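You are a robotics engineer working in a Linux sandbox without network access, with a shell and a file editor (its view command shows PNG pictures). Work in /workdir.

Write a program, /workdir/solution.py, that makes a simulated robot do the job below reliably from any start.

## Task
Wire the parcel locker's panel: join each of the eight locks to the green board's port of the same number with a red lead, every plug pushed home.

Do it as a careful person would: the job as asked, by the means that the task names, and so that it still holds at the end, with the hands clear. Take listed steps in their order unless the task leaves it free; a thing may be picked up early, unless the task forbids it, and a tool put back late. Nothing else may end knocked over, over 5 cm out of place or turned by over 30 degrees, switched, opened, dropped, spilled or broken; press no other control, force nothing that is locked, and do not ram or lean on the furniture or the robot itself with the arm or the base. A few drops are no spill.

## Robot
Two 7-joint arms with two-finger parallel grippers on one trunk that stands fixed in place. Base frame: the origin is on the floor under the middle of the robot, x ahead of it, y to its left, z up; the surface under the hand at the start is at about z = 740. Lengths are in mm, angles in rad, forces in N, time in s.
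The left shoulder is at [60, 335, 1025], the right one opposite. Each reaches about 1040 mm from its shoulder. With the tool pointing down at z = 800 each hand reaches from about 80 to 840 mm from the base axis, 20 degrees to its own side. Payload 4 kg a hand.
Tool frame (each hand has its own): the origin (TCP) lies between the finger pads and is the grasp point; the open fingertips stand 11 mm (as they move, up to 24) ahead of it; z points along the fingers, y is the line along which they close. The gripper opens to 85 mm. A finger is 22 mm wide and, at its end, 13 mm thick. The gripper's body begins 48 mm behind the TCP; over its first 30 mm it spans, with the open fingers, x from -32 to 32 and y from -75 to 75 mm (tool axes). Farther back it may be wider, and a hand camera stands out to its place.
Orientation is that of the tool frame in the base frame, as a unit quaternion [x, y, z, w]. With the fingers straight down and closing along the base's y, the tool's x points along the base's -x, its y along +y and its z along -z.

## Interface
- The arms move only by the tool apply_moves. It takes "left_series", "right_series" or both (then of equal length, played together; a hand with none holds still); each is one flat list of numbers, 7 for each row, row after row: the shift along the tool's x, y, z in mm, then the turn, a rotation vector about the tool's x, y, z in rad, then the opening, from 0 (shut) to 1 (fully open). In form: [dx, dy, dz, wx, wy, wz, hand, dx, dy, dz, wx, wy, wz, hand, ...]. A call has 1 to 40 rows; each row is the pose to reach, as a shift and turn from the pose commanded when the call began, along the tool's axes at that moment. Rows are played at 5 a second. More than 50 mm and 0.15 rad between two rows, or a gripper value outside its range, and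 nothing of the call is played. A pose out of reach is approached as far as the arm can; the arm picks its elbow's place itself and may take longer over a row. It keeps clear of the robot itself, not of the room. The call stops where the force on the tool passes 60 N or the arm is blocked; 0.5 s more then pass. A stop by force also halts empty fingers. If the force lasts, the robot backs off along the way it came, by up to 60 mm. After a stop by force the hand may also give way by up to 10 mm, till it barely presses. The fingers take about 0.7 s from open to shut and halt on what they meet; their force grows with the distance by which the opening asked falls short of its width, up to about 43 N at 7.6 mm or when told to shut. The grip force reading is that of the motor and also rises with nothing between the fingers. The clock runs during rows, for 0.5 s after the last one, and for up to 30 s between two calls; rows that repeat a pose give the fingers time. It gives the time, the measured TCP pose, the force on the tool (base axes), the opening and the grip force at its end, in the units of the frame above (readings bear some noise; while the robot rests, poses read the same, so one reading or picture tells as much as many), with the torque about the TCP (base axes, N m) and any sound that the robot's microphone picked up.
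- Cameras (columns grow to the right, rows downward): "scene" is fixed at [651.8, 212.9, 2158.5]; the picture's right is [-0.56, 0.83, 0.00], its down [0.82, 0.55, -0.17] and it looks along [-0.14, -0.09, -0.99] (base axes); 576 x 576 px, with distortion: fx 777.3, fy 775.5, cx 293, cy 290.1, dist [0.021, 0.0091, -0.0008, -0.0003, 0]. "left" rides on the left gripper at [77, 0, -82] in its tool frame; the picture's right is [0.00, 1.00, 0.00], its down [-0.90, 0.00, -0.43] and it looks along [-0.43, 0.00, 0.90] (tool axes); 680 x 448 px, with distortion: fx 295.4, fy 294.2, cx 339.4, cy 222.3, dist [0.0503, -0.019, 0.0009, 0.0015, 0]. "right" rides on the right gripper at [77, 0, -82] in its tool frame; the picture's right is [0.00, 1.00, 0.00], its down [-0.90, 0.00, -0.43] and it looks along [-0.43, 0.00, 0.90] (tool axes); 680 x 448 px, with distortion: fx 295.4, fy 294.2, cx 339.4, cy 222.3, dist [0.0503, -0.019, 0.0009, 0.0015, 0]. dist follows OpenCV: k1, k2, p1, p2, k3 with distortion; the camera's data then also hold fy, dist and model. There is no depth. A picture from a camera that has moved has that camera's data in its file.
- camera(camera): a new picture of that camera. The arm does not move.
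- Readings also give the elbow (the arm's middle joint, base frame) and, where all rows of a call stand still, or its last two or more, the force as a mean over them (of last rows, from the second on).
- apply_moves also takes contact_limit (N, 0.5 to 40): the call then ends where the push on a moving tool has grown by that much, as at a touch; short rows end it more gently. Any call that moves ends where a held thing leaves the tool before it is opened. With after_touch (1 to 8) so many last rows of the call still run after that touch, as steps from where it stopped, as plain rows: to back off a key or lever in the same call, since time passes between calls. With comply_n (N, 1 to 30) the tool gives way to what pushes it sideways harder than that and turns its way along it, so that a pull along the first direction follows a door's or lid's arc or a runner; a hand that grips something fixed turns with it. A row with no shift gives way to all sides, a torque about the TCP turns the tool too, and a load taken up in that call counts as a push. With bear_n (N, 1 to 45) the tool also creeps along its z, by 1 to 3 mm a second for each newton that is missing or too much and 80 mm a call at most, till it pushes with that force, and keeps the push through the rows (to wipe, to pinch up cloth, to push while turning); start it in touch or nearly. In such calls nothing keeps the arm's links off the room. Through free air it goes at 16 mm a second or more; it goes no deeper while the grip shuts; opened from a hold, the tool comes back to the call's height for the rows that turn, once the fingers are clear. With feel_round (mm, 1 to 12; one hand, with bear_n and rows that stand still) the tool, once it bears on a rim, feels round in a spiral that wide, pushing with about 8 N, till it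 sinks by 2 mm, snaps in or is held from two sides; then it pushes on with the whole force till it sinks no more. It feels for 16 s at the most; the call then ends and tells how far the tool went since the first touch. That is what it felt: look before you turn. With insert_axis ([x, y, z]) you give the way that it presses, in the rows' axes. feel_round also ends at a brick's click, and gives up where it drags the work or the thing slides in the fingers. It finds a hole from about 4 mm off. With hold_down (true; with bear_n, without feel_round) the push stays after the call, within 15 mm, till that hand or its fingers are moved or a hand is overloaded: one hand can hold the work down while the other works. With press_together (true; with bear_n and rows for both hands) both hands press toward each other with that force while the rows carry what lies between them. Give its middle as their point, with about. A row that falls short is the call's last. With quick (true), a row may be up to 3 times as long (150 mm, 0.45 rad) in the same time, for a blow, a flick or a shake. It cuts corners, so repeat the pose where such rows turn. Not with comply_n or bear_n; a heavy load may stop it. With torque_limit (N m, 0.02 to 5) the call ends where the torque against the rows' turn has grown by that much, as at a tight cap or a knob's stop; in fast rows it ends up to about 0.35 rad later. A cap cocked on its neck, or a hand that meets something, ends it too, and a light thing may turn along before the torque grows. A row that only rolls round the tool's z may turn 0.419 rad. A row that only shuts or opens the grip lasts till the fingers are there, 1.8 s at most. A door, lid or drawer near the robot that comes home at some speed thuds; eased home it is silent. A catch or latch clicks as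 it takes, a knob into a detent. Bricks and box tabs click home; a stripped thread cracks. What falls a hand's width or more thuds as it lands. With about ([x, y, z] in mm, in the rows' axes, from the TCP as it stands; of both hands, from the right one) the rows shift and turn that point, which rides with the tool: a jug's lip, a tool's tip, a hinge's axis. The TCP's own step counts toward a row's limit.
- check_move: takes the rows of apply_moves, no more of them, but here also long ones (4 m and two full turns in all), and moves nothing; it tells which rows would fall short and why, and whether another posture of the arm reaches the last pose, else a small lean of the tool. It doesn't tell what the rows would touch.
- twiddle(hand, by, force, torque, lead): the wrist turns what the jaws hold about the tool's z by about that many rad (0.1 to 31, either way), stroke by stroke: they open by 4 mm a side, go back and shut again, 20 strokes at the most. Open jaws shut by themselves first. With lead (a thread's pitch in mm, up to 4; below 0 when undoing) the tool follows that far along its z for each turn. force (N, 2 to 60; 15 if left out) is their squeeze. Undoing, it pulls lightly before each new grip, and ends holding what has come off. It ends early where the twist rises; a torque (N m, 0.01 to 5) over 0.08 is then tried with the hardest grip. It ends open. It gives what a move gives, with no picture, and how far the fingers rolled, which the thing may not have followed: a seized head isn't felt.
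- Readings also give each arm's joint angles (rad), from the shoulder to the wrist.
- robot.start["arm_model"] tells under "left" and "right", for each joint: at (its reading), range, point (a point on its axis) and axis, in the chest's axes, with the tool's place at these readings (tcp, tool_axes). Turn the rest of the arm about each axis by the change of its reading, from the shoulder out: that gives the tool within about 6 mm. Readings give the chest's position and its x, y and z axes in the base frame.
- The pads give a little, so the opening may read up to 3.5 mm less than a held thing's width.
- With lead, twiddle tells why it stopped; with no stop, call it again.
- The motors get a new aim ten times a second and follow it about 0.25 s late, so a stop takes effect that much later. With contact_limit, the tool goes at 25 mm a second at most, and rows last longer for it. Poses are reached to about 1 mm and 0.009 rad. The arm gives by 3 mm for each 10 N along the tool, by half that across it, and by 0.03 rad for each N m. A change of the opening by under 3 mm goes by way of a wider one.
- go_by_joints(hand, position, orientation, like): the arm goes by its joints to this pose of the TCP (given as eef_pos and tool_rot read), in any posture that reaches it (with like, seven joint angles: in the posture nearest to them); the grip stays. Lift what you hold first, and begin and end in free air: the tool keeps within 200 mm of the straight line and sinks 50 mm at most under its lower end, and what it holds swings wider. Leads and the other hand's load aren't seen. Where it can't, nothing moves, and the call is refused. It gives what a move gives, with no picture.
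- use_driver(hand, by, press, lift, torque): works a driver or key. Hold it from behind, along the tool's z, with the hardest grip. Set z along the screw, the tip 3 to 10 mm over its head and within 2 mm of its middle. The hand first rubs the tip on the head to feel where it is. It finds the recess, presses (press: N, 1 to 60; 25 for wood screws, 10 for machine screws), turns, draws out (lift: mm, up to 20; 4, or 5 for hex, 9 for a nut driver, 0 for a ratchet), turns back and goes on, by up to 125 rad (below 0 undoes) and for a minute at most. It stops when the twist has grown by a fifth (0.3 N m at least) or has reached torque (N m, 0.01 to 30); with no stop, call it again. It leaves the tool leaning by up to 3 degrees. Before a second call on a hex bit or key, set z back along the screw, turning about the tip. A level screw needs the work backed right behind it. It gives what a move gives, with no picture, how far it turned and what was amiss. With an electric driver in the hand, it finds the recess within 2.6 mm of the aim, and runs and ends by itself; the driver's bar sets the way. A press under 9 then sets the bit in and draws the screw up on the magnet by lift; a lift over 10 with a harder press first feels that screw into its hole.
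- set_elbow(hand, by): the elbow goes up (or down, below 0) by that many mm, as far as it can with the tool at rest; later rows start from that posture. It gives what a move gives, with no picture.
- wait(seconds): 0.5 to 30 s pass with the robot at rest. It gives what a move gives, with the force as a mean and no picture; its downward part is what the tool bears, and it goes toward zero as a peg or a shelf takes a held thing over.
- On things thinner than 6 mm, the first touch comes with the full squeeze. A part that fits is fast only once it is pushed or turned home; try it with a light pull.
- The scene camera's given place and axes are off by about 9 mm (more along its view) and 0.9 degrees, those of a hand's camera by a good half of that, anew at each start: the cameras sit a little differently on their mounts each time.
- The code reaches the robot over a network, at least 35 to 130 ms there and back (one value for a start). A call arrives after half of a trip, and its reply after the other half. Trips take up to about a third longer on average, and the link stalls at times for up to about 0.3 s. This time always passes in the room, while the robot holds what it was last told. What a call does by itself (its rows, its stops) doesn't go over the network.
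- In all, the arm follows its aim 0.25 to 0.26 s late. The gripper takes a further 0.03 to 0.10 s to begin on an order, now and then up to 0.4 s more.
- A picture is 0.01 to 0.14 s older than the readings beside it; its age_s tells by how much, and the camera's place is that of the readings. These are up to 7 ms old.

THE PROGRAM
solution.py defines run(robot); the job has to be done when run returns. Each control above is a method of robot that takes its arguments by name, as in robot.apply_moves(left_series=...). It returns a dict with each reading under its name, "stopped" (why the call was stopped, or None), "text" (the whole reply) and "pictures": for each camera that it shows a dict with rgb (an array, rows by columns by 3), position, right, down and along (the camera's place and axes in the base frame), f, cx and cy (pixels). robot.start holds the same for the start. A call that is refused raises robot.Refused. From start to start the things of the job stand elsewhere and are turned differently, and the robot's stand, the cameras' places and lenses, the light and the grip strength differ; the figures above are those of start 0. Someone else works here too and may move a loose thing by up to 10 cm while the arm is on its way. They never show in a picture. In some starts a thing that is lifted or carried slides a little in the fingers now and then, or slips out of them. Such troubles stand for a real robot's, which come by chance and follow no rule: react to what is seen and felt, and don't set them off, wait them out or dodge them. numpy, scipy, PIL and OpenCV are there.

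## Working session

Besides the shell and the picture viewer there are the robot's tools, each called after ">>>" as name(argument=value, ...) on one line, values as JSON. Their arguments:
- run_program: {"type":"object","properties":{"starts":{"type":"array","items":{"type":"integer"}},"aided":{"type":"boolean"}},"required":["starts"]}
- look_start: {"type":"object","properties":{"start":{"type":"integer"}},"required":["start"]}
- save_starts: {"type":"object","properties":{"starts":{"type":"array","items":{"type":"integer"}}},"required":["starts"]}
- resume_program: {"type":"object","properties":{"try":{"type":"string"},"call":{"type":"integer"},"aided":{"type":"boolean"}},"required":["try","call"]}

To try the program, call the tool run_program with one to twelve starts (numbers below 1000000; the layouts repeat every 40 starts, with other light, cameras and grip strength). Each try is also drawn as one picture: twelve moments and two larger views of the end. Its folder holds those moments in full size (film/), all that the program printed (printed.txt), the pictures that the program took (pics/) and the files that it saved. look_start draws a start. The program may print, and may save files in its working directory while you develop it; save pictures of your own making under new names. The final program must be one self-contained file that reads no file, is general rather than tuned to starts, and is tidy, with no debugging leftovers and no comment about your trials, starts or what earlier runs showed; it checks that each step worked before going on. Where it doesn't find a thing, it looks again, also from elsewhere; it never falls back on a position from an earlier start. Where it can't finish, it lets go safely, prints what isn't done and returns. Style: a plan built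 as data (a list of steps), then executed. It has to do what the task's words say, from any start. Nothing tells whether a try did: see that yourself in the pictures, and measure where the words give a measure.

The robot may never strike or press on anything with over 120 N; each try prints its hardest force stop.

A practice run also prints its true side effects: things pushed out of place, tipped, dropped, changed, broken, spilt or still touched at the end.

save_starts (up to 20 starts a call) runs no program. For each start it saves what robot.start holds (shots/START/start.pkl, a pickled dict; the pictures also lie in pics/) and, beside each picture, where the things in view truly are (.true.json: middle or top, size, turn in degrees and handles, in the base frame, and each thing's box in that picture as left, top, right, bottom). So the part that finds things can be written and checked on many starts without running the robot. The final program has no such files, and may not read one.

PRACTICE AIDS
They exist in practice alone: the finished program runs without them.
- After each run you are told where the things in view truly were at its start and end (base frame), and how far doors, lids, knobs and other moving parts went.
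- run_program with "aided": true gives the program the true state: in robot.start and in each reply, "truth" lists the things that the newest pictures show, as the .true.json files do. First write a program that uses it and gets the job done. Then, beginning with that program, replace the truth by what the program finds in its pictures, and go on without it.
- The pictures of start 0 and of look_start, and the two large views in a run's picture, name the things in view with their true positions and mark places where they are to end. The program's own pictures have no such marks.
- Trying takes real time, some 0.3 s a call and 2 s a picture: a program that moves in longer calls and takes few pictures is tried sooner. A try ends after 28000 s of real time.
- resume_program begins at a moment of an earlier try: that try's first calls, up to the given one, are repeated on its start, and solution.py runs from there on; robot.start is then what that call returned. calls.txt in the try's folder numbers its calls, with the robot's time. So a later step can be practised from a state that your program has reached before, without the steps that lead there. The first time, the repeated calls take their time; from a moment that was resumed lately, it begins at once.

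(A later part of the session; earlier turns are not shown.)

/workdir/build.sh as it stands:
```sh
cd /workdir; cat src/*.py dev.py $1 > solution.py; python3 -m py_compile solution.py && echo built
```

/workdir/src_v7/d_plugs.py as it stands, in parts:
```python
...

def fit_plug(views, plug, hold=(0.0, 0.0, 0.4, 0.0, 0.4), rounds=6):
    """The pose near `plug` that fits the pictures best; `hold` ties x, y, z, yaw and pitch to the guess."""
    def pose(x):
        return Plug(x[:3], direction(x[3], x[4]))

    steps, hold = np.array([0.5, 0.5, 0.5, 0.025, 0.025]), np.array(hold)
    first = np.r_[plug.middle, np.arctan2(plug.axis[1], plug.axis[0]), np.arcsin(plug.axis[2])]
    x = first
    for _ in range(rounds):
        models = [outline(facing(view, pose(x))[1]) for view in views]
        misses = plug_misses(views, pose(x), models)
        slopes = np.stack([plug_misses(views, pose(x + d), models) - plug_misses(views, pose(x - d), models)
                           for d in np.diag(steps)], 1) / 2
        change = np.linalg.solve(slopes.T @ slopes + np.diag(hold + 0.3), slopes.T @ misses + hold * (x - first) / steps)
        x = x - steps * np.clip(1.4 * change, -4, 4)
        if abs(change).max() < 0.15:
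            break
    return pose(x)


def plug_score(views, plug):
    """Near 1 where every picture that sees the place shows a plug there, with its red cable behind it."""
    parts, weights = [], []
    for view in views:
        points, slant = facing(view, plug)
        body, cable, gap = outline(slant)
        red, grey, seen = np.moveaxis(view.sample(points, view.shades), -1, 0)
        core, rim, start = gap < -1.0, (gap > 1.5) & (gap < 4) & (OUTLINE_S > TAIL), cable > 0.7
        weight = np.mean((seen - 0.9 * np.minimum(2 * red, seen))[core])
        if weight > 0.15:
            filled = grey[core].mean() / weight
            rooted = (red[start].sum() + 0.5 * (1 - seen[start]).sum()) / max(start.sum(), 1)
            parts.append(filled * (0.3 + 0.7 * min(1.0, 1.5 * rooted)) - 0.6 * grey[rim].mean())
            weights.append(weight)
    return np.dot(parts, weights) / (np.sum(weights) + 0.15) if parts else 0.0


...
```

```bash
cd /workdir; cat src/g_grasp.py src/h_plan.py
```

```text
# ---------------------------------------------------------------- choosing a grasp

# What the fingers close on: a plug, or a piece of its cable.
Spot = namedtuple("Spot", "middle axis radius")
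# The shut fingers come down `entry` away from the spot and slide there over it, which combs hanging cables aside.
# They then open by `opening`, `shift` along the spot and `side` across it. `risk` is the clutter's share of `cost`.
Grasp = namedtuple("Grasp", "cost risk spot hand yaw tilt shift side opening entry")
FINGER_HALF_WIDTH, FINGER_THICKNESS = 11.0, 13.0
# What the opening reads on a plug and on a cable.
PLUG_WIDTH, CABLE_WIDTH = 13.0, 3.0
GRIP_SHIFT, SKIM_Z = -5.0, 14.5


@lru_cache(None)
def hand_points(opening):
    """Points on the outside of the gripper, its camera and the wrist, in the tool frame."""
    half, tip = opening / 2, finger_length(opening)
    rings = [(11, half + 13, tip), (12, half + 17, tip - 20), (20, half + 26, tip - 45), (20, 58, -38),
             (22, 70, -50), (32, 45, -52), (32, 72, -70), (45, 45, -85), (55, 55, -190)]
    return np.vstack([box_corners([-x, 0, x], [-y, 0, y], [z]) for x, y, z in rings] + [box_corners([60, 95], [-22, 22], [-75])])


def furniture_cost(position, axes, opening):
    return max(0.0, (5 - furniture_gap(position + hand_points(opening) @ axes.T)) / 2) ** 2


def heading_of(thing):
    return float(np.arctan2(thing.axis[1], thing.axis[0]))


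def lying(spot):
    return spot.middle[2] < spot.radius + 2.5


def pitch_of(spot):
    return 0.0 if lying(spot) or spot.radius < PLUG_RADIUS else float(np.arcsin(spot.axis[2]))


def floor_of(spot):
    """How low the fingertips go beside the spot."""
    return 0.0 if lying(spot) else max(0.0, spot.middle[2] - PLUG_RADIUS)


def skim_of(spot):
    """How low the shut fingertips can pass over the spot."""
    return max(SKIM_Z, spot.middle[2] + spot.radius + 1.5 + BODY * abs(spot.axis[2]))


def grasp_pose(grasp, floor=None):
    """The tool's pose with the fingertips on both sides of the spot and their lower edge at the height `floor`."""
    spot, axes = grasp.spot, tool_axes(grasp.yaw, grasp.tilt)
    tips = spot.middle + grasp.shift * spot.axis + grasp.side * axes[:, 1]
    tips[2] = (floor_of(spot) if floor is None else floor) + FINGER_HALF_WIDTH * abs(np.sin(grasp.tilt))
    return tips - finger_length(PLUG_WIDTH) * axes[:, 2], axes


def seen_from(places, yaws, clutter):
    """How far the clutter lies ahead of each place and to its left."""
    offsets = clutter.place[:, :2] - places[..., None, :2]
    cos, sin = np.cos(yaws)[..., None], np.sin(yaws)[..., None]
    return offsets[..., 0] * cos + offsets[..., 1] * sin, offsets[..., 1] * cos - offsets[..., 0] * sin


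def finger_risk(spot, clutter, own, tips, yaw, openings):
    """Risk that open fingers, let down at each of `tips`, land on something or get more than the spot."""
    ahead, left = seen_from(tips, yaw, clutter)
    radius, height, half = clutter.radius, clutter.place[:, 2], openings[:, None] / 2
    along, across = abs(ahead) - FINGER_HALF_WIDTH - radius, abs(left)
    gap = np.maximum(along, np.maximum(half - across, across - half - FINGER_THICKNESS) - radius)
    raised = height > spot.middle[2] + 3
    landing = np.where(radius > 2.5, 7.0, np.where(raised, 5.5, 4.0)) * np.clip((3.0 - gap) / 3.0, 0, 1.5) ** 2
    pinching = np.where(radius > 2.5, 25.0, 12.0) * np.clip((2.0 - along) / 3.0, 0, 1) * (across < half + radius)
    on_nose = 10.0 * raised * (across < 6) * (ahead > 0) * (ahead < TIP + 8) * (spot.radius == PLUG_RADIUS)
    counts = height + radius > floor_of(spot) - 1
    return (landing * counts).max(-1, initial=0) + (np.maximum(pinching, on_nose) * counts * ~own).max(-1, initial=0)


def spread_risk(spot, clutter, tips, yaw, openings):
    """Risk in how far the open fingers, which widen towards the hand, push the hanging clutter aside."""
    ahead, left = seen_from(tips, yaw, clutter)
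    top = clutter.place[:, 2] + clutter.radius - floor_of(spot)
    up = top - 2 - 0.17 * ahead
    push = clutter.radius + np.minimum(np.interp(up, [20, 39], [12, 20]) - abs(ahead + 0.18 * top),
                                       np.interp(up, [0, 20, 33, 39], [13, 17, 22, 36]) + openings[:, None] / 2 - abs(left))
    return (1.5 * (push.clip(0) / clutter.give) ** 2).max(-1, initial=0)


def push_risk(clutter, starts, stops, yaw):
    """Risk in how far shut fingers push the clutter as they slide from each start to its stop."""
    enter, leave = 0.0, 1.0
    for first, last, half in zip(seen_from(starts, yaw, clutter), seen_from(stops, yaw, clutter), (12.0, 18.0)):
        travel = np.where(abs(first - last) < 1e-6, 1e-6, first - last)
        a, b = (first - half - clutter.radius) / travel, (first + half + clutter.radius) / travel
        enter, leave = np.maximum(enter, np.minimum(a, b)), np.minimum(leave, np.maximum(a, b))
    push = (1 - enter) * np.linalg.norm(stops - starts, axis=-1)[..., None] + 6
    return ((enter < leave) * 2.0 * (push / clutter.give) ** 2).max(-1, initial=0)


def comb_entry(spot, clutter, tips, yaw):
    """(risk, entry) of the best place near `tips` to let the shut fingers down between the hanging cables.

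    Combing towards the panel costs most, as it takes the plug along to where it is harder to reach.
    """
    entries = box_corners(*2 * [np.arange(-48.0, 49, 6)], [0])
    ahead, left = seen_from(tips + entries, yaw, clutter)
    gap = np.maximum(abs(ahead) - FINGER_HALF_WIDTH, abs(left) - FINGER_THICKNESS - 2)
    if spot.radius == PLUG_RADIUS:
        gap = np.minimum(gap, np.maximum(abs(ahead - BODY) - BODY - 1, abs(left) - PLUG_RADIUS))
    landing = 14.0 * (np.clip((5.0 - gap + clutter.radius) / 6.0, 0, 1) ** 2).max(-1, initial=0)
    length = np.linalg.norm(entries, axis=1)
    towards_panel = (-entries[:, 0] - 8).clip(0)
    risks = (landing + push_risk(clutter, tips + entries, tips, yaw) + 0.06 * length + 0.2 * (length > 0)
             + (towards_panel / 8) ** 2 + 20 * (tips[0] + entries[:, 0] > max(-36.0, tips[0])))
    return risks.min(), entries[risks.argmin()]


def grips(spot, clutter, own):
    """The best way to put the fingers round the spot, for each of a few turns of the hand."""
    skim, close = skim_of(spot), np.linalg.norm(clutter.place[:, :2] - spot.middle[:2], axis=1)
    low = (close < 50) & (own | (clutter.place[:, 2] < skim + 4))
    in_reach, hanging = clutter.where(low), clutter.where((close < 110) & ~own & (clutter.place[:, 2] + clutter.radius > skim))
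    if spot.radius == PLUG_RADIUS:
        shifts, sides, openings = box_corners([-10.0, -7.5, GRIP_SHIFT, -2.5], np.arange(-6.0, 7, 2), [18.0, 21, 25, 30, 36]).T
        turns, plain = [0, -12, 12, -24, 24], 0.06 * (shifts - GRIP_SHIFT) ** 2 + 0.08 * abs(sides) + 0.03 * abs(openings - 25)
    else:
        shifts, sides, openings = box_corners([0.0], np.arange(-4.0, 5, 2), [12.0, 16, 20]).T
        turns, plain = [0, 180], 0.08 * abs(sides) + 0.03 * abs(openings - 16)
    found = []
    for turn in np.radians(turns):
        yaw = heading_of(spot) + turn
        tips = spot.middle + shifts[:, None] * spot.axis + sides[:, None] * direction(yaw + np.pi / 2)
        risks = finger_risk(spot, in_reach, own[low], tips, yaw, openings) + spread_risk(spot, hanging, tips, yaw, openings)
        k = (plain + risks).argmin()
        combing, entry = comb_entry(spot, hanging, tips[k], yaw)
        risk = risks[k] + combing + (pitch_of(spot) / 0.17) ** 2
        found.append(Grasp(risk + plain[k] + 12 * np.sin(turn) ** 2, risk, spot, None, yaw, None,
                           shifts[k], sides[k], openings[k], entry))
    return found


def plug_grips(scene, index):
    clutter = scene.clutter
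    return grips(Spot(*scene.ends[index].plug, PLUG_RADIUS), clutter, (clutter.end == index) & (clutter.arc < 16))


def pose_cost(arms, hand, position, axes):
    return arms.strain(hand, position, axes) + max(0.0, (20 - SIDE[hand] * position[1]) / 90) ** 2


def choose_grasp(arms, options, socket=None):
    """The grip, hand and tilt that are easiest; if a socket is named, also for putting the plug in there."""
    best = None
    for grip in sorted(options, key=lambda g: g.cost):
        for hand, tilt in product(HANDS, np.radians([6, 10, 15, 20])):
            cost = grip.cost + 25 * (tilt - 0.1) ** 2 + 0.2 * wrap(grip.yaw) ** 2
            if best and cost > best.cost:
                continue
            grasp = grip._replace(hand=hand, yaw=wrap(grip.yaw), tilt=tilt + np.clip(pitch_of(grip.spot), -0.3, 0.3))
            position, axes = grasp_pose(grasp)
            tight = max(furniture_cost(position + entry, axes, grip.opening) for entry in (0.0, grip.entry))
            cost += tight + pose_cost(arms, hand, position, axes)
            if socket:
                home = grasp_pose(grasp._replace(spot=Spot(*seated(socket), PLUG_RADIUS), yaw=0.0, tilt=tilt, side=0.0))
                cost += furniture_cost(*home, grip.opening) + pose_cost(arms, hand, *home)
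            if best is None or cost < best.cost:
                best = grasp._replace(cost=cost, risk=grip.risk + tight)
    return best


def berth_risk(clutter, middles, yaws):
    """How hard a plug would be to take from each of these places on the table."""
    ahead, left = seen_from(middles, yaws, clutter)
    gap = np.maximum(abs(ahead - 3) - 22, abs(left) - 24) - clutter.radius
    weight = np.where(clutter.place[:, 2] > SKIM_Z + 6, 5.0, np.where(clutter.radius > 2.5, 14.0, 10.0))
    astray = np.maximum.reduce([middles[..., 0] + 55, -265 - middles[..., 0], abs(middles[..., 1]) - 375]).clip(0)
    return ((weight * np.clip((8 - gap) / 20, 0, 1)).max(-1, initial=0) + (astray / 8) ** 2
            + 2 * np.clip(abs(wrap(yaws)) - 0.7, 0, 1.5))


def free_berth(scene, index, place, yaw):
    """A place on the table near `place` where this plug can lie free, within its cable's reach."""
    middles = place * [1, 1, 0] + box_corners(*2 * [np.arange(-130.0, 131, 10)], [PLUG_RADIUS])
    clutter = scene.clutter.where(scene.clutter.end != index).near(place, 230)
    risks = berth_risk(clutter, middles, np.full(len(middles), yaw)) + np.linalg.norm((middles - place)[:, :2], axis=1) / 40
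    if scene.anchor(index):
        risks += (np.linalg.norm(middles - seated(scene.anchor(index)).middle, axis=1) - 270).clip(0)
    return middles[risks.argmin()]


def trail(chain, ways):
    """Where a chain's last two links come to lie when its first is drawn along each of these ways; a short one is stiff."""
    lengths = np.linalg.norm(np.diff(chain, axis=0), axis=1)
    links = np.repeat(chain[:, None], len(ways), 1)
    for share in np.linspace(0, 1, 13)[1:]:
        links[0] = chain[0] + share * ways
        for k, length in enumerate(lengths):
            links[k + 1] = links[k] + length * unit(links[k + 1] - links[k] + 1e-9)
    stiff = np.interp(lengths[:-1].sum(), [50, 90], [1, 0])
    return stiff * (chain[-2:, None] + ways) + (1 - stiff) * links[-2:]


def choose_pull(arms, scene, index, penalty, least):
    """(cost, grasp, way, plug) of the best way to pinch this plug's cable and draw the plug to a freer place."""
    plug, course, clutter = scene.ends[index].plug, scene.courses[index], scene.clutter
    others = clutter.where(clutter.end != index).near(plug.middle, 170)
    options = []
    for k in range(1, 21, 2):
        spot = Spot(course[k], unit(course[k - 1] - course[k + 1]), CABLE_RADIUS)
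        own = (clutter.end == index) & (abs(clutter.arc - k * STRIDE) < 28) & (clutter.arc >= 0)
        grasp = choose_grasp(arms, grips(spot, clutter, own))
        turns, lengths, _ = box_corners(np.radians(np.arange(-90, 91, 30)), np.linspace(least, 125, 4), [0]).T
        ways = lengths[:, None] * direction(heading_of(spot) + np.pi + turns)
        start = spot.middle + grasp.entry
        stops = start + ways
        tails, tips = trail(np.vstack([course[k::-1], plug.middle + TIP * plug.axis]) * [1, 1, 0], grasp.entry + ways)
        middles, axes = (tails + tips) / 2 + PLUG_RADIUS * Z, unit(tips - tails)
        tall = clutter.where((clutter.end != index) & (clutter.place[:, 2] + clutter.radius > SKIM_Z)).near(start, 160)
        astray = np.maximum.reduce([stops[:, 0] + 75, -325 - stops[:, 0], abs(stops[:, 1]) - 365]).clip(0)
        costs = (grasp.cost + penalty(spot) + 0.12 * k + lengths / 100 + 0.6 * turns ** 2 + (astray / 6) ** 2
                 + push_risk(tall, start, stops, grasp.yaw) + berth_risk(others, middles, np.arctan2(axes[:, 1], axes[:, 0]))
                 + 8 * np.clip(1 - np.linalg.norm(middles - plug.middle, axis=1) / 25, 0, 1))
        if scene.anchor(index):
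            slack = CABLE_LENGTH - k * STRIDE - 30
            costs += (np.linalg.norm(stops - seated(scene.anchor(index)).middle, axis=1) - slack).clip(0)
        n = costs.argmin()
        options.append((costs[n], grasp, ways[n], Plug(middles[n], axes[n])))
    return min(options, key=lambda option: option[0])


# ---------------------------------------------------------------- choosing the next steps

# A lead goes through shapes: as it lies, with one plug in, with both. A move puts in a plug and leads from one to the next.
Move = namedtuple("Move", "before after index plug socket cost")
Task = namedtuple("Task", "lead shapes moves")
# The spots of failed grasps and of pinches, where plugs lay when they were drawn, and the sockets whose plugs were pressed.
History = namedtuple("History", "spent drawn pressed")
RISKY = 8.0


def counterpart(socket):
    return ("port" if socket[0] == "lock" else "lock"), socket[1]


def loop_of(number):
    """The likely shape of a wired lead."""
    plugs = seated(("lock", number)), seated(("port", number))
    first, second = (plug.middle + TAIL * X for plug in plugs)
    share = np.linspace(0, 1, 50)[:, None]
    sweep = 0.46 * np.sqrt(CABLE_LENGTH ** 2 - np.sum((second - first) ** 2)) * np.sin(np.pi * share) ** 0.8
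    return shape_of(first + share * (second - first) - sweep * X - 32 * (1 - abs(2 * share - 1)) * Z, *plugs)


def half_loop(socket, plug):
    """The likely course of a lead with one end in the socket, and the pose that its other plug then takes.

    The cable keeps the kink at its middle and forms a V; the plug swings round, and is pushed or drawn a little.
    """
    tail = seated(socket).middle + TAIL * X
    start, arms = (tail - 44 * X) * [1, 1, 0], np.array([174.0, 208.0])
    way = unit(plug.middle * [1, 1, 0] - start)
    middle = start + way * min(np.linalg.norm(plug.middle * [1, 1, 0] - start), 350)

    def kink():
        span = max(np.linalg.norm(middle - start), 40)
        along = (arms[0] ** 2 - arms[1] ** 2 + span ** 2) / (2 * span)
        return start + along * way + np.sqrt(max(arms[0] ** 2 - along ** 2, 0)) * np.cross(Z, way) * np.sign(way[1])

    axis = unit(middle - kink())
    end = middle + axis * max(0.0, 27 - 0.095 * np.linalg.norm((middle - tail)[:2]))
    corners = np.array([tail, start + 28 * Z, kink() + 2 * Z, end + TAIL * axis + 2 * Z])
    arcs = np.r_[0, np.cumsum(np.linalg.norm(np.diff(corners, axis=0), axis=1))]
    course = np.transpose([np.interp(np.linspace(0, arcs[-1], 50), arcs, column) for column in corners.T])
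    return ndimage.gaussian_filter1d(course, 3, axis=0, mode="nearest"), Plug(end + PLUG_RADIUS * Z, axis)


def shape_of(course, *plugs):
    """Points on a lead's cable and on the flanks of its plugs."""
    flanks = box_corners(np.arange(-14.0, 15, 7), [-5, 5], [0])
    return np.vstack([course] + [middle + flanks @ [axis, np.cross(Z, axis), Z] for middle, axis in plugs])


def hindrance(plug, shape):
    """Roughly the risk that a lead of this shape adds to taking the plug: most where it lies low or is stiffly held."""
    offsets, across = shape - plug.middle, np.cross(Z, plug.axis)
    gap = np.maximum(abs(offsets[:, :2] @ plug.axis[:2] - 2) - 18, abs(offsets @ across) - 20)
    weights = np.interp(shape[:, 2], [12, 22], [8.0, 3.5]) + np.interp(shape[:, 0], [-75, -40, -28], [0, 3, 18]) * (shape[:, 2] > 22)
    return float(np.max(weights * np.clip((10 - gap) / 24, 0, 1)))


def meets(first, second):
    return cKDTree(first[:, :2]).query(second[:, :2], distance_upper_bound=6.0)[0].min() < 6.0


def lies_on(first, second):
    distances, nearest = cKDTree(second[:, :2]).query(first[:, :2])
    return bool(np.any((distances < 4.5) & (first[:, 2] > second[nearest, 2] + 2.5)))


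def snagging(move, shape, other, loose):
    """The cost of taking a loose lead from under another, and of carrying it over that one, which hooks the two."""
    if loose:
        return 2.0 * lies_on(other, shape)
    way = np.linspace(move.plug.middle, seated(move.socket).middle + TAIL * X, 40)
    return meets(shape, other) * (0.4 + 1.6 * meets(way, other))


def first_moves(tasks, present_risk):
    """Yields (move, task, cost of the best order of all moves that begins with it).

    `present_risk` rates a move that can be made now; what the other leads' shapes do not explain of it stays with it.
    """
    sizes, priced = [len(task.shapes) for task in tasks], []
    for i, task in enumerate(tasks):
        for move in task.moves:
            risk = extra = np.zeros([1] * len(tasks))
            for j, other in enumerate(tasks):
                if j != i:
                    along = [-1 if axis == j else 1 for axis in range(len(tasks))]
                    risk = risk + np.reshape([hindrance(move.plug, shape) for shape in other.shapes], along)
                    if move.before == 0 and sizes[i] == 4:
                        extra = extra + np.reshape([snagging(move, task.shapes[0], shape, k == 0 and sizes[j] == 4)
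                                                    for k, shape in enumerate(other.shapes)], along)
            if move.before == 0:
                risk = risk + max(0.0, present_risk(move) - risk.flat[0])
            priced.append((i, move, np.take(move.cost + risk + 0.1 * risk ** 2 + extra, 0, i)))
    left = np.full(sizes, np.inf)
    left.flat[-1] = 0.0
    for _ in range(2 * len(tasks)):
        for i, move, cost in priced:
            stages = np.moveaxis(left, i, 0)
            stages[move.before] = np.minimum(stages[move.before], cost + stages[move.after])
    for i, move, cost in priced:
        if move.before == 0:
            yield move, tasks[i], cost.flat[0] + np.take(left, move.after, i).flat[0]


class Planner:
    """Turns a scene into the list of steps that comes next."""

    def __init__(self, arms, scene, history):
        self.arms, self.scene, self.history = arms, scene, history
        self.loose = {i: end.plug for i, end in enumerate(scene.ends) if end.socket is None}
        self.grips = {i: plug_grips(scene, i) for i in self.loose}
        self.hooks = {i: scene.hooks(i) for i in self.loose}
        self.grasps = {}

    def steps(self, further_looks):
        return self.wiring() or (further_looks and self.correcting(further_looks > 2)) or self.pressing()

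    def penalty(self, spot):
        """The cost of taking hold again where that was tried before."""
        gaps = [np.linalg.norm(spot.middle - spent.middle) for spent in self.history.spent if spent.radius == spot.radius]
        return np.interp(gaps, [9, 9 + 3.5 * spot.radius], [RISKY + 0.5, 0.0]).sum()

    def grasp(self, move):
        index, socket = move.index, move.socket
        if (index, socket) not in self.grasps:
            grasp = choose_grasp(self.arms, self.grips[index], socket)
            penalty = self.penalty(grasp.spot)
            self.grasps[index, socket] = grasp._replace(cost=grasp.cost + penalty, risk=grasp.risk + penalty)
        return self.grasps[index, socket]

    def shape(self, lead):
        return shape_of(np.vstack([self.scene.courses[i][:HALF_WAY + 1] for i in lead.ends]),
                        *(self.scene.ends[i].plug for i in lead.ends))

    def left_to_right(self, lead):
        """A loose lead's ends in the order in which they go into the panel without a twist in the cable."""
        first, second = (self.loose[i] for i in lead.ends)
        if lead.course is None:
            winding = np.cross(first.axis + second.axis, first.middle - second.middle)[2]
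        else:
            steps = np.vstack([-first.axis, np.diff(lead.course[::3], axis=0), second.axis])
            winding = wrap(np.diff(np.arctan2(steps[:, 1], steps[:, 0]))).sum() + heading_of(first) - heading_of(second)
        return lead.ends if winding > 0 else lead.ends[::-1]

    def begun_task(self, lead):
        """What is left to do for a lead with a plug in a socket."""
        for index in set(lead.ends) & set(self.loose):
            anchor = self.scene.anchor(index)
            if anchor and counterpart(anchor) not in self.scene.filled:
                move = Move(0, 1, index, self.loose[index], counterpart(anchor), 0.0)
                return Task(lead, [self.shape(lead), loop_of(anchor[1])], [move])
        return Task(lead, [self.shape(lead)], [])

    def loose_task(self, lead, number):
        """The two ways of wiring a lock with a loose lead."""
        ends = self.left_to_right(lead)
        sockets = sorted((("lock", number), ("port", number)), key=SOCKET_Y.get, reverse=True)
        shapes, moves = [self.shape(lead)], []
        for side in (1, -1):
            (first, second), (socket, other) = ends[::side], sockets[::side]
            course, swung = half_loop(socket, self.loose[second])
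            apart = side * (SOCKET_Y[socket] - self.loose[second].middle[1])
            cramped = np.array([(110 - apart) / 40, (swung.middle[0] + 50) / 18, (abs(swung.middle[1]) - 385) / 14])
            hauled = [np.linalg.norm(self.scene.courses[first][k] - seated(socket).middle) - k * STRIDE for k in self.hooks[first]]
            dragged = np.linalg.norm(swung.middle - self.loose[second].middle) / 30 + max([0.0] + hauled) / 20
            moves += [Move(0, len(shapes), first, self.loose[first], socket, np.sum(cramped.clip(0, 3.2) ** 2) + dragged),
                      Move(len(shapes), 3, second, swung, other, 0.0)]
            shapes.append(shape_of(course, seated(socket), swung))
        return Task(lead, shapes + [loop_of(number)], moves)

    def remoteness(self, lead, number):
        """The cost of taking a loose lead sideways to a lock; it is higher for a lead that is hooked round another."""
        way = (sum(self.loose[i].middle[1] for i in lead.ends) - LOCK_Y[number] - PORT_Y[number]) / 2
        return (way / (40 if self.hooks[lead.ends[0]] else 80)) ** 2

    def allotments(self):
        """Yields (cost, tasks) for the loose leads matched to the nearest free locks, and with any two neighbours swapped."""
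        leads = [lead for lead in self.scene.leads if set(lead.ends) <= set(self.loose)]
        numbers = [n for n in LOCK_Y if not {("lock", n), ("port", n)} & self.scene.filled]
        costs = np.reshape([[self.remoteness(lead, n) for lead in leads] for n in numbers], (len(numbers), len(leads)))
        rows, nearest = optimize.linear_sum_assignment(costs)
        for k in range(max(len(rows), 1)):
            columns = nearest.copy()
            if k:
                columns[[k - 1, k]] = nearest[[k, k - 1]]
            yield costs[rows, columns].sum(), [self.loose_task(leads[c], numbers[r]) for r, c in zip(rows, columns)]

    def wiring(self):
        """Puts in the plug that begins the best order of all that is left, or first draws it to a freer place."""
        begun = [self.begun_task(lead) for lead in self.scene.leads if not set(lead.ends) <= set(self.loose)]
        options = []
        for cost, tasks in self.allotments():
            for move, task, total in first_moves(begun + tasks, lambda move: min(self.grasp(move).cost, 14)):
                doubt = 2 * max(0.0, CERTAIN - task.lead.margin) - 0.3 if len(task.moves) == 1 else 0.0
                options.append((cost + total + doubt + 0.05 * min(self.grasp(move).cost, 14), move))
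        if not options:
            return []
        _, move = min(options, key=lambda option: option[0])
        grasp = self.grasp(move)
        if grasp.risk > RISKY:
            tried = sum(np.linalg.norm(move.plug.middle - place) < 40 for place in self.history.drawn)
            cost, pinch, way, plug = choose_pull(self.arms, self.scene, move.index, self.penalty, 35 + 30 * min(tried, 2))
            if cost + 2 * tried < grasp.risk + 2:
                return [("approach", move.index, pinch), ("grip",), ("slide_out",), ("draw", way, plug), ("let_go",)]
        return [("approach", move.index, grasp), ("take_aim",), ("grip",), ("slide_out",), ("lift",),
                ("insert", move.socket), ("let_go",)]

    def seated_grasp(self, socket):
        index = self.scene.at(socket)
        return index, choose_grasp(self.arms, plug_grips(self.scene, index)[:1])

    def correcting(self, last_resort):
        """Takes out a plug whose lead cannot join a lock to its own port; best one whose other end can then stay."""
        scene, wrong = self.scene, []
        for socket in scene.filled:
            index = scene.at(socket)
            lead, anchor = scene.lead_of(index), scene.anchor(index)
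            if (lead and (last_resort or lead.margin > CERTAIN and lead.cost < UNPAIRED) and not scene.wired(socket[1])
                    and (anchor or counterpart(socket) in scene.filled)):
                wrong.append((bool(anchor) and counterpart(anchor) not in scene.filled, socket))
        if not wrong:
            return []
        _, socket = max(wrong)
        return [("approach", *self.seated_grasp(socket)), ("grip",), ("unplug", socket), ("lay_down",)]

    def pressing(self):
        """Pushes home a plug that stands out of its socket."""
        for socket in sorted(self.scene.filled):
            presses = self.history.pressed.count(socket)
            if presses < 2 and self.scene.slipped(socket, 2.0 if presses else 0.0):
                return [("approach", *self.seated_grasp(socket)), ("grip",), ("press", socket), ("let_go",)]
        return []
```

```bash
cd /workdir; cat src/i_job.py; cat dev.py
```

```text
# ---------------------------------------------------------------- the job

# Camera places (x, y, z, yaw, tilt) of the left hand; the right hand's are mirrored.
SEARCH_VIEWS = [(330, 230, 1200, 0, 15), (420, 300, 1260, -15, 5)]
CALIBRATION_VIEWS = [(-190, 220, 200, 0, 18), (-125, 130, 200, 40, 10), (-140, 290, 200, -30, 10), (-110, 250, 215, 0, -3)]
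# Camera places (x, left y, right y, z, tilt) of both hands, and how they are shifted for further looks.
SURVEY_VIEWS = [(-300, 330, -110, 300, -3), (-300, 110, -330, 300, -3), (-172, 110, -330, 230, 0), (-172, 330, -110, 230, 0)]
SURVEY_SHIFTS = [(0, 0, 0), (35, 45, -15), (-45, -45, 10), (60, -25, 50)]
CARRY_Z, HOVER_Z, CLEAR_Z = 62.0, 70.0, 125.0
MOST_ROUNDS = 60


class Trouble(Exception):
    """A step did not work; the message says what was noticed."""


class Job:
    """The steps that a plan can name."""

    def __init__(self, robot):
        self.arms = Arms(robot)
        self.scene, self.filled = None, set()
        self.history = History([], [], [])
        self.index = self.grasp = self.held = None
        self.shut = False

    def execute(self, steps):
        for name, *arguments in steps:
            getattr(self, name)(*arguments)

    def go(self, waypoints, trouble, **options):
        stopped = self.arms.move({self.grasp.hand: waypoints}, **options)
        if stopped:
            raise Trouble(f"{trouble} ({stopped})")

    # -- looking

    def visit(self, place):
        """Takes both cameras to mirrored places and returns their pictures in the base frame."""
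        arms, (x, y, z, yaw, tilt) = self.arms, place
        arms.move({hand: [arms.eye(hand, x, SIDE[hand] * y, z, SIDE[hand] * yaw, tilt)] for hand in HANDS})
        arms.rest()
        return [(hand, arms.look(hand, Frame())) for hand in HANDS]

    def straighten(self):
        """Brings the raised arms into the working posture; tells whether one of them had to move."""
        arms = self.arms
        return any([arms.unwind(hand, arms.eye(hand, -250, SIDE[hand] * 260, 380)) for hand in HANDS if arms.twisted(hand)])

    def find_bench(self):
        arms = self.arms
        for place in [None] + SEARCH_VIEWS:
            arms.frame = Frame()
            panel, score = find_panel([view for _, view in self.visit(place)] if place else
                                      [View(arms.robot.start["pictures"][hand]) for hand in HANDS])
            if score > 0.45:
                arms.frame = panel
                self.straighten()
                found = calibrate([shot for place in CALIBRATION_VIEWS for shot in self.visit(place)], panel)
                if found:
                    arms.frame, arms.mount = found
                    return
        raise Trouble("the panel was not found")

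    def survey(self, attempt=0):
        arms, views = self.arms, []
        dx, dy, dz = SURVEY_SHIFTS[attempt]
        for x, left, right, z, tilt in SURVEY_VIEWS:
            paths = {hand: [arms.eye(hand, x + dx, y + dy, z + dz, 0, tilt)] for hand, y in zip(HANDS, (left, right))}
            arms.move(paths)
            if not views and self.straighten():
                arms.move(paths)
            arms.rest()
            views += [add_shades(arms.look(hand)) for hand in HANDS]
        self.scene = Scene(views + (self.scene.views[:len(views)] if attempt else []), self.filled, self.scene)
        for kind, number in sorted(self.filled - self.scene.filled):
            print(f"The plug has come out of {kind} {number}.")
        self.filled = set(self.scene.filled)

    # -- taking hold

    def approach(self, index, grasp):
        """Brings the shut fingers over the spot, and the other hand out of the way."""
        self.index, self.grasp = index, grasp
        arms, hand, other = self.arms, grasp.hand, HANDS[grasp.hand == "left"]
        above, axes = grasp_pose(grasp, max(HOVER_Z, skim_of(grasp.spot) + 25))
        between = (arms.aim(hand)[0] + above) / 2 * [1, 1, 0] + 150 * Z
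        stopped = arms.move({hand: [(between, tool_axes(grasp.yaw / 2, grasp.tilt / 2), 2.0), (above, axes, None)],
                             other: [arms.eye(other, -260, SIDE[other] * 370, 290)]})
        if stopped:
            raise Trouble(f"the hand did not get over the lead ({stopped})")

    def take_aim(self):
        """Checks from close by that the plug is still there, and finds its pose more exactly."""
        self.arms.rest()
        plug, close = self.scene.ends[self.index].plug, add_shades(self.arms.look(self.grasp.hand))
        seen = fit_plug([close], plug, hold=(0, 0, 200, 0, 200))
        if plug_score([close], seen) < 0.4 or np.linalg.norm(seen.middle - plug.middle) > 5:
            raise Trouble("the plug is not where it was seen")
        plug = fit_plug(showing(self.scene.views, plug.middle) + [close, close], plug)
        self.grasp = self.grasp._replace(spot=Spot(*plug, PLUG_RADIUS))

    def lower(self, position, beyond):
        """Lets the hand down to a position, or `beyond` it, till it touches; returns the height that it got to."""
        self.arms.move({self.grasp.hand: [(position - beyond * Z, None, None)]}, step=4, contact_limit=5)
        return self.arms.pose(self.grasp.hand)[0][2]

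    def grip(self):
        """Combs in to the spot, feels for the table beside it, with narrower fingers if need be, and shuts them."""
        arms, grasp, hand, spot = self.arms, self.grasp, self.grasp.hand, self.grasp.spot
        position, axes = grasp_pose(grasp)
        skim = grasp_pose(grasp, skim_of(spot))[0]
        above = (skim + grasp.entry) * [1, 1, 0] + arms.aim(hand)[0] * Z
        self.go([(above, axes, None), (skim + grasp.entry + 8 * Z, None, None)], "the way down is blocked", step=25)
        sag = 0.85 * (arms.aim(hand)[0] - arms.pose(hand)[0])
        self.go([(skim + sag + grasp.entry, None, None), (skim + sag, None, None)] + [(None, None, grasp.opening)] * 2,
                "the way to the lead is blocked", step=10)
        width = PLUG_WIDTH if spot.radius == PLUG_RADIUS else CABLE_WIDTH
        short = self.lower(position + sag, 8 * lying(spot)) - position[2]
        if 1.8 < short < 8:
            arms.move({hand: [(None, None, width + 2.5)] * 3})
            short = self.lower(position + sag, 8 * lying(spot)) - position[2]
        if short > 5:
            raise Trouble("a finger landed on something")
        self.shut = True
        arms.move({hand: [(None, None, 0.0)] * 3})
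        if abs(arms.opening(hand) - width) > 1.6:
            raise Trouble("the fingers did not get just what they went for")
        if spot.radius == PLUG_RADIUS:
            position, axes = arms.pose(hand)
            middle = spot.middle + Z * (PLUG_RADIUS - spot.middle[2]) * lying(spot)
            along = direction(grasp.yaw, pitch_of(spot) + 0.02 * (not lying(spot) and self.scene.ends[self.index].socket is None))
            self.held = Plug((middle - position) @ axes * [1, 0, 1], unit(along @ axes * [1, 0, 1]))

    def slide_out(self):
        """Leaves by the way that the fingers came, from under the hanging cables."""
        start = self.arms.aim(self.grasp.hand)[0] + 6 * Z
        if self.grasp.entry.any():
            self.arms.move({self.grasp.hand: [(start, None, None), (start + self.grasp.entry, None, None)]}, step=5, contact_limit=5)

    def lift(self):
        """Raises the plug over the other leads and checks that none of them has come up with it."""
        arms, hand = self.arms, self.grasp.hand
        start, axes = arms.aim(hand)
        raised = start + Z * max(0.0, CARRY_Z - (start + axes @ self.held.middle)[2])
        self.go([(start + 12 * Z, None, None), (raised + X * min(0.0, -60 - start[0]), None, None)],
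                "the plug could not be lifted", step=20)
        position, axes = arms.pose(hand)
        if crossed(arms.look(hand), Plug(position + axes @ self.held.middle, axes @ self.held.axis)):
            arms.move({hand: [(raised, None, None), (start + 25 * Z, None, None)]}, step=25)
            arms.move({hand: [(start - 8 * Z, None, None)]}, step=5, contact_limit=5)
            self.grasp = self.grasp._replace(spot=self.grasp.spot._replace(middle=start + axes @ self.held.middle))
            self.held = None
            raise Trouble("another cable lies over the plug")

    # -- working with the lead

    def insert(self, socket):
        arms, hand = self.arms, self.grasp.hand
        axes = tool_axes(0.0, np.arcsin(self.held.axis[2]))
        tip = self.held.middle + TIP * self.held.axis

        def at(x, z=SOCKET_Z):
            return np.array([x, SOCKET_Y[socket], z]) - axes @ tip

        self.go([(at(-25, CARRY_Z), axes, None), (at(-12), None, None), (at(-4), None, None)],
                "the plug did not get to the socket", step=25)
        position, turned = arms.pose(hand)
        error = (position + turned @ tip - at(0) - axes @ tip) * [0, 1, 1]
        self.go([(at(-3) - error, None, None)], "the plug did not get to the socket")
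        arms.heard = ""
        self.filled.add(socket)
        self.scene.homes.pop(socket, None)
        arms.move({hand: [(at(26) - error, None, None)]}, step=2, contact_limit=18)
        if "snap" not in arms.heard:
            self.go([(at(-3) - error, axes, None)], "the plug did not come out again", step=10)
            arms.move({hand: [(None, None, None)]}, bear_n=18, feel_round=6, insert_axis=axes[0].tolist())
        if "snap" not in arms.heard:
            self.go([(at(-20) - error, axes, None)], "the plug did not come out again", step=10)
            self.filled.remove(socket)
            raise Trouble("the plug did not snap home")
        arms.move({hand: [(arms.pose(hand)[0] - 0.5 * X, axes, None)]})
        self.scene.ends[self.index] = End(seated(socket), socket)

    def press(self, socket):
        arms, hand = self.arms, self.grasp.hand
        self.history.pressed.append(socket)
        del self.scene.homes[socket]
        arms.move({hand: [(arms.aim(hand)[0] + 25 * X, None, None)]}, step=2, contact_limit=18)
        arms.move({hand: [(arms.pose(hand)[0] - 0.5 * X, None, None)]})

    def unplug(self, socket):
        self.go([(self.arms.aim(self.grasp.hand)[0] - 35 * X, None, None)], "the plug did not come out", step=4)
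        self.filled.remove(socket)
        print(f"Took a wrong plug out of {socket[0]} {socket[1]}.")

    def draw(self, way, plug):
        """Draws the pinched cable over the table, and its plug after it."""
        arms, hand = self.arms, self.grasp.hand
        start = arms.aim(hand)[0] * [1, 1, 0] + grasp_pose(self.grasp, skim_of(self.grasp.spot))[0] * Z
        arms.move({hand: [(start, None, None), (start + way, None, None)]}, step=5,
                  contact_limit=max(2.0, 5.5 - np.linalg.norm(arms.force(hand))))
        self.history.spent.append(self.grasp.spot)
        self.history.drawn.append(self.scene.ends[self.index].plug.middle)
        self.scene.ends[self.index] = End(plug, None)

    def lay_down(self):
        """Lays the held plug on a free part of the table."""
        arms, hand = self.arms, self.grasp.hand
        start, axes = arms.aim(hand)
        offset, axis = axes @ self.held.middle, axes @ self.held.axis
        berth = free_berth(self.scene, self.index, start + offset, heading_of(Plug(None, axis)))
        level = Z * max(start[2], CARRY_Z - offset[2])
        arms.move({hand: [(start * [1, 1, 0] + level, None, None), ((berth - offset) * [1, 1, 0] + level, None, None),
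                          (berth - offset + 20 * Z, None, None)]}, step=25)
        arms.move({hand: [(arms.aim(hand)[0] * [1, 1, 0] + (berth - offset - 3 * Z) * Z, None, None)]}, step=5, contact_limit=5)
        self.scene.ends[self.index] = End(Plug(berth, axis), None)
        self.let_go()

    def let_go(self):
        """Opens the fingers just enough and goes up, giving way to a cable that clings to them."""
        arms, hand = self.arms, self.grasp.hand
        opening = max(22.0, arms.opening(hand) + 9 * self.shut)
        front = max(arms.aim(hand)[0][0], -50.0)
        self.shut, self.held = False, None
        arms.move({hand: [(None, None, min(opening, FULL_OPENING))] * 3})
        for guard in 4 * [{"contact_limit": 3}] + [{}]:
            position = arms.aim(hand)[0]
            if not arms.move({hand: [(position + Z * max(0.0, CLEAR_Z - position[2]), None, None)]}, step=5, **guard):
                return
            aside = arms.aim(hand)[0] + 20 * unit(arms.force(hand) * [1, 1, 0] + X)
            arms.move({hand: [(np.minimum(aside, [front, np.inf, np.inf]), None, None)]}, step=10)

    def recover(self):
        self.history.spent.append(self.grasp.spot)
        if self.held and self.arms.opening(self.grasp.hand) > PLUG_WIDTH - 4:
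            self.lay_down()
        else:
            self.let_go()

    # -- the whole job

    def undone(self):
        """The locks that the last survey did not show joined to their ports, with both plugs home."""
        scene = self.scene
        return [n for n in LOCK_Y if scene is None or not scene.wired(n)
                or scene.slipped(("lock", n), 2.0) or scene.slipped(("port", n), 2.0)]

    def wire(self):
        """Plans and executes one plug's steps at a time, with a new survey after each, till all locks are wired."""
        attempt = 0
        for _ in range(MOST_ROUNDS):
            steps = Planner(self.arms, self.scene, self.history).steps(attempt)
            if steps:
                attempt = 0
                try:
                    self.execute(steps)
                except Trouble as trouble:
                    print(f"Letting go to look again: {trouble}.")
                    self.recover()
            elif self.undone() and attempt + 1 < len(SURVEY_SHIFTS):
                attempt += 1
            else:
                return
            self.survey(attempt)

    def park(self):
        self.arms.move({hand: [self.arms.eye(hand, -280, SIDE[hand] * 280, 340)] for hand in HANDS})


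PLAN = [("find_bench",), ("survey",), ("wire",), ("park",)]


def run(robot):
    job = Job(robot)
    try:
        job.execute(PLAN)
    except Trouble as trouble:
        print(f"Stopped: {trouble}.")
    print(f"Not done: locks {job.undone()}." if job.undone() else "All eight locks are wired.")


import pickle, time, os, traceback
np.set_printoptions(precision=1, suppress=True, linewidth=250)
_f=open('dev.txt','a'); _n=[0]; _calls=[0]
def D(*a): print(*a,file=_f,flush=True)
def _dump(x):
    with open('log%02d.pkl'%(_n[0]//50),'ab') as f: pickle.dump(x,f)
_listen=Arms.listen
def _li(self,reply):
    _calls[0]+=1; self._last=reply; return _listen(self,reply)
Arms.listen=_li
_move=Arms.move
def _m(self,paths,*aa,**k):
    r=_move(self,paths,*aa,**k)
    if len(paths)==1 or r:
      for h in paths:
        p,a=self.pose(h); q,b=self.aim(h)
        D(f"  c{_calls[0]} t={self.reply['time']} {h[0]}",p,'e',(p-q),'r',(1000*Rotation.from_matrix(a@b.T).as_rotvec()).round().astype(int),'F',self.force(h),'o',self.opening(h),self.reply[h+'_grasp_force'],(r or '')[:60],*(['q',np.round(self.reply[h+'_joint angles'],1)] if r and 'contact' not in r and 'touch' not in r else []))
    extra=[l for l in self.reply['text'].split('\n') if not l.startswith(('left_','right_','chest','time','left joints','right joints','stopped in row'))]
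    if extra: D('   >>',extra)
    return r
Arms.move=_m
_unw=Arms.unwind
def _u(self,h,w):
    q=self.reply[h+'_joint angles']; r=_unw(self,h,w); D('unwind',h,r,np.round(q,1),np.round(self.reply[h+'_joint angles'],1),self.reply['time']); return r
Arms.unwind=_u
_look=Arms.look
def _l(self,h,*a,**k):
    v=_look(self,h,*a,**k); p=dict(self._last['pictures'][h]); p['rgb']=cv2.imencode('.png',np.asarray(p['rgb']),[cv2.IMWRITE_PNG_COMPRESSION,1])[1]
    _dump(dict(kind='pic',n=_n[0],call=_calls[0],hand=h,picture=p,mount=self.mount[h],frame=(a[0] if a else self.frame).values,reply={k:x for k,x in self.reply.items() if k!='pictures'}))
    v.n=_n[0]; _n[0]+=1
    if self.grip[h]<80: D('  pic',v.n,h)
    return v
Arms.look=_l
_si=Scene.__init__; _ns=[0]
def _s(self,views,filled,earlier,*a,**k):
    t=time.process_time(); _si(self,views,filled,earlier,*a,**k)
    nm=lambda i:(self.ends[i].socket[0][0].upper()+str(self.ends[i].socket[1])) if self.ends[i].socket else '%d(%.0f,%.0f,%.0f|%.0f)'%(i,*self.ends[i].plug.middle,np.degrees(heading_of(self.ends[i].plug)))
    D(f'SCENE {_ns[0]} c{_calls[0]} pics {views[0].n}..{views[-1].n} ends {len(self.ends)} dt {time.process_time()-t:.0f}','FILLDIFF %s'%(set(filled)^self.filled) if set(filled)!=self.filled else '',' ; '.join(f'{nm(l.ends[0])}-{nm(l.ends[1])} {l.cost:.0f}/{l.margin:.0f}' for l in self.leads))
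    _dump(dict(kind='scene',k=_ns[0],pics=[v.n for v in views],filled=set(filled),ends=[(tuple(e.plug),e.socket) for e in self.ends],leads=[tuple(l) for l in self.leads],regret=self.regret,courses=self.courses)); _ns[0]+=1
Scene.__init__=_s
def _wrap(name):
    f=getattr(Job,name)
    def g(self,*a,**k):
        if name=='approach':
            G=a[1]; p=G.spot
            D(f'TAKE c{_calls[0]} {a[0]}','CABLE' if p.radius<3 else '',p.middle,'hd %.0f pt %.0f'%(np.degrees(heading_of(p)),np.degrees(np.arcsin(p.axis[2]))),'cost %.1f risk %.1f %s yaw %.0f tilt %.0f sh %.1f side %.0f open %.0f'%(G.cost,G.risk,G.hand[0],np.degrees(G.yaw),np.degrees(G.tilt),G.shift,G.side,G.opening),G.entry[:2] if G.entry.any() else '')
            _dump(dict(kind='take',scene=_ns[0]-1,index=a[0],grasp=tuple(G._replace(spot=tuple(p))),next=_n[0]))
        elif name=='lift': _dump(dict(kind='held',held=tuple(self.held),next=_n[0]))
        elif name=='insert': D('INSERT',a[0],self.held.middle,(self.held.axis*100))
        elif name=='draw': D('DRAW',a[0],a[1].middle)
        else: D(name.upper(),*a)
        return f(self,*a,**k)
    setattr(Job,name,g)
for _x in 'approach lift insert draw press unplug lay_down'.split(): _wrap(_x)
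_steps=Planner.steps
def _st(self,*a):
    t=time.process_time(); r=_steps(self,*a); D('  plan dt %.1f'%(time.process_time()-t),'out',{s[0][0]+str(s[1]):'%.1f/%.1f'%(self.scene.seats[s][0],self.scene.homes[s]) for s in self.scene.filled if self.scene.slipped(s,0.0)}); return r
Planner.steps=_st
_ti=Trouble.__init__
class _Abort(BaseException): pass
_nt=[0]
def _tr(self,*a):
    D('TROUBLE',f'c{_calls[0]}',*a); _ti(self,*a); _nt[0]+=1
    if _nt[0]>12: raise _Abort()
MOST_ROUNDS=42
Trouble.__init__=_tr
_run=run
def run(robot):
    t=time.time()
    try: _run(robot)
    except _Abort: D('ABORT'); print('aborted')
    except BaseException: D(traceback.format_exc()); raise
    D('END real',round(time.time()-t))
```

```bash
cd /workdir; python3 - <<'E'
from ed import edit
import inspect
print(inspect.getsource(edit))
E
sed -i 's/^        body, cable, gap = outline(slant)$/        _, cable, gap = outline(slant)/' src/d_plugs.py
sed -i 's/def fit_plug(views, plug, hold=(0.0, 0.0, 0.4, 0.0, 0.4), rounds=6):/def fit_plug(views, plug, hold=(0.0, 0.0, 0.4, 0.0, 0.4)):/; s/    for _ in range(rounds):/    for _ in range(6):/' src/d_plugs.py
grep -n "rounds\|_, cable" src/*.py dev.py; diff -r src src_v7; sh build.sh; python3 -m pyflakes solution.py 2>/dev/null | head; df -h /workdir | tail -1; du -sh runs
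```

```text
def edit(p,*pairs):
    s=open(p).read()
    for a,b in pairs:
        assert s.count(a)==1,a
        s=s.replace(a,b)
    open(p,'w').write(s)

src/d_plugs.py:90:        _, cable, gap = outline(slant)
diff -r src/c_arms.py src_v7/c_arms.py
101,104c101
<             try:
<                 self.reply = self.listen(self.robot.apply_moves(**series, **options))
<             except self.robot.Refused as refusal:
<                 return f"refused: {refusal}"
---
>             self.reply = self.listen(self.robot.apply_moves(**series, **options))
diff -r src/d_plugs.py src_v7/d_plugs.py
65c65
< def fit_plug(views, plug, hold=(0.0, 0.0, 0.4, 0.0, 0.4)):
---
> def fit_plug(views, plug, hold=(0.0, 0.0, 0.4, 0.0, 0.4), rounds=6):
73c73
<     for _ in range(6):
---
>     for _ in range(rounds):
90c90
<         _, cable, gap = outline(slant)
---
>         body, cable, gap = outline(slant)
diff -r src/i_job.py src_v7/i_job.py
78,79d77
<         for kind, number in sorted(self.filled - self.scene.filled):
<             print(f"The plug has come out of {kind} {number}.")
197d194
<         print(f"Took a wrong plug out of {socket[0]} {socket[1]}.")
246,249c243,245
<         """The locks that the last survey did not show joined to their ports, with both plugs home."""
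<         scene = self.scene
<         return [n for n in LOCK_Y if scene is None or not scene.wired(n)
<                 or scene.slipped(("lock", n), 2.0) or scene.slipped(("port", n), 2.0)]
---
>         if self.scene is None:
>             return list(LOCK_Y)
>         return [n for n in LOCK_Y if not self.scene.wired(n)]
254a251
>             self.survey(attempt)
260,261c257
<                 except Trouble as trouble:
<                     print(f"Letting go to look again: {trouble}.")
---
>                 except Trouble:
267d262
<             self.survey(attempt)
273c268
< PLAN = [("find_bench",), ("survey",), ("wire",), ("park",)]
---
> PLAN = [("find_bench",), ("wire",), ("park",)]
282c277
<     print(f"Not done: locks {job.undone()}." if job.undone() else "All eight locks are wired.")
---
>     print(f"Not wired: locks {job.undone()}." if job.undone() else "All eight locks are wired.")
built
/dev/vda        252G  7.7G   74G  10% /
6.0G	runs
```

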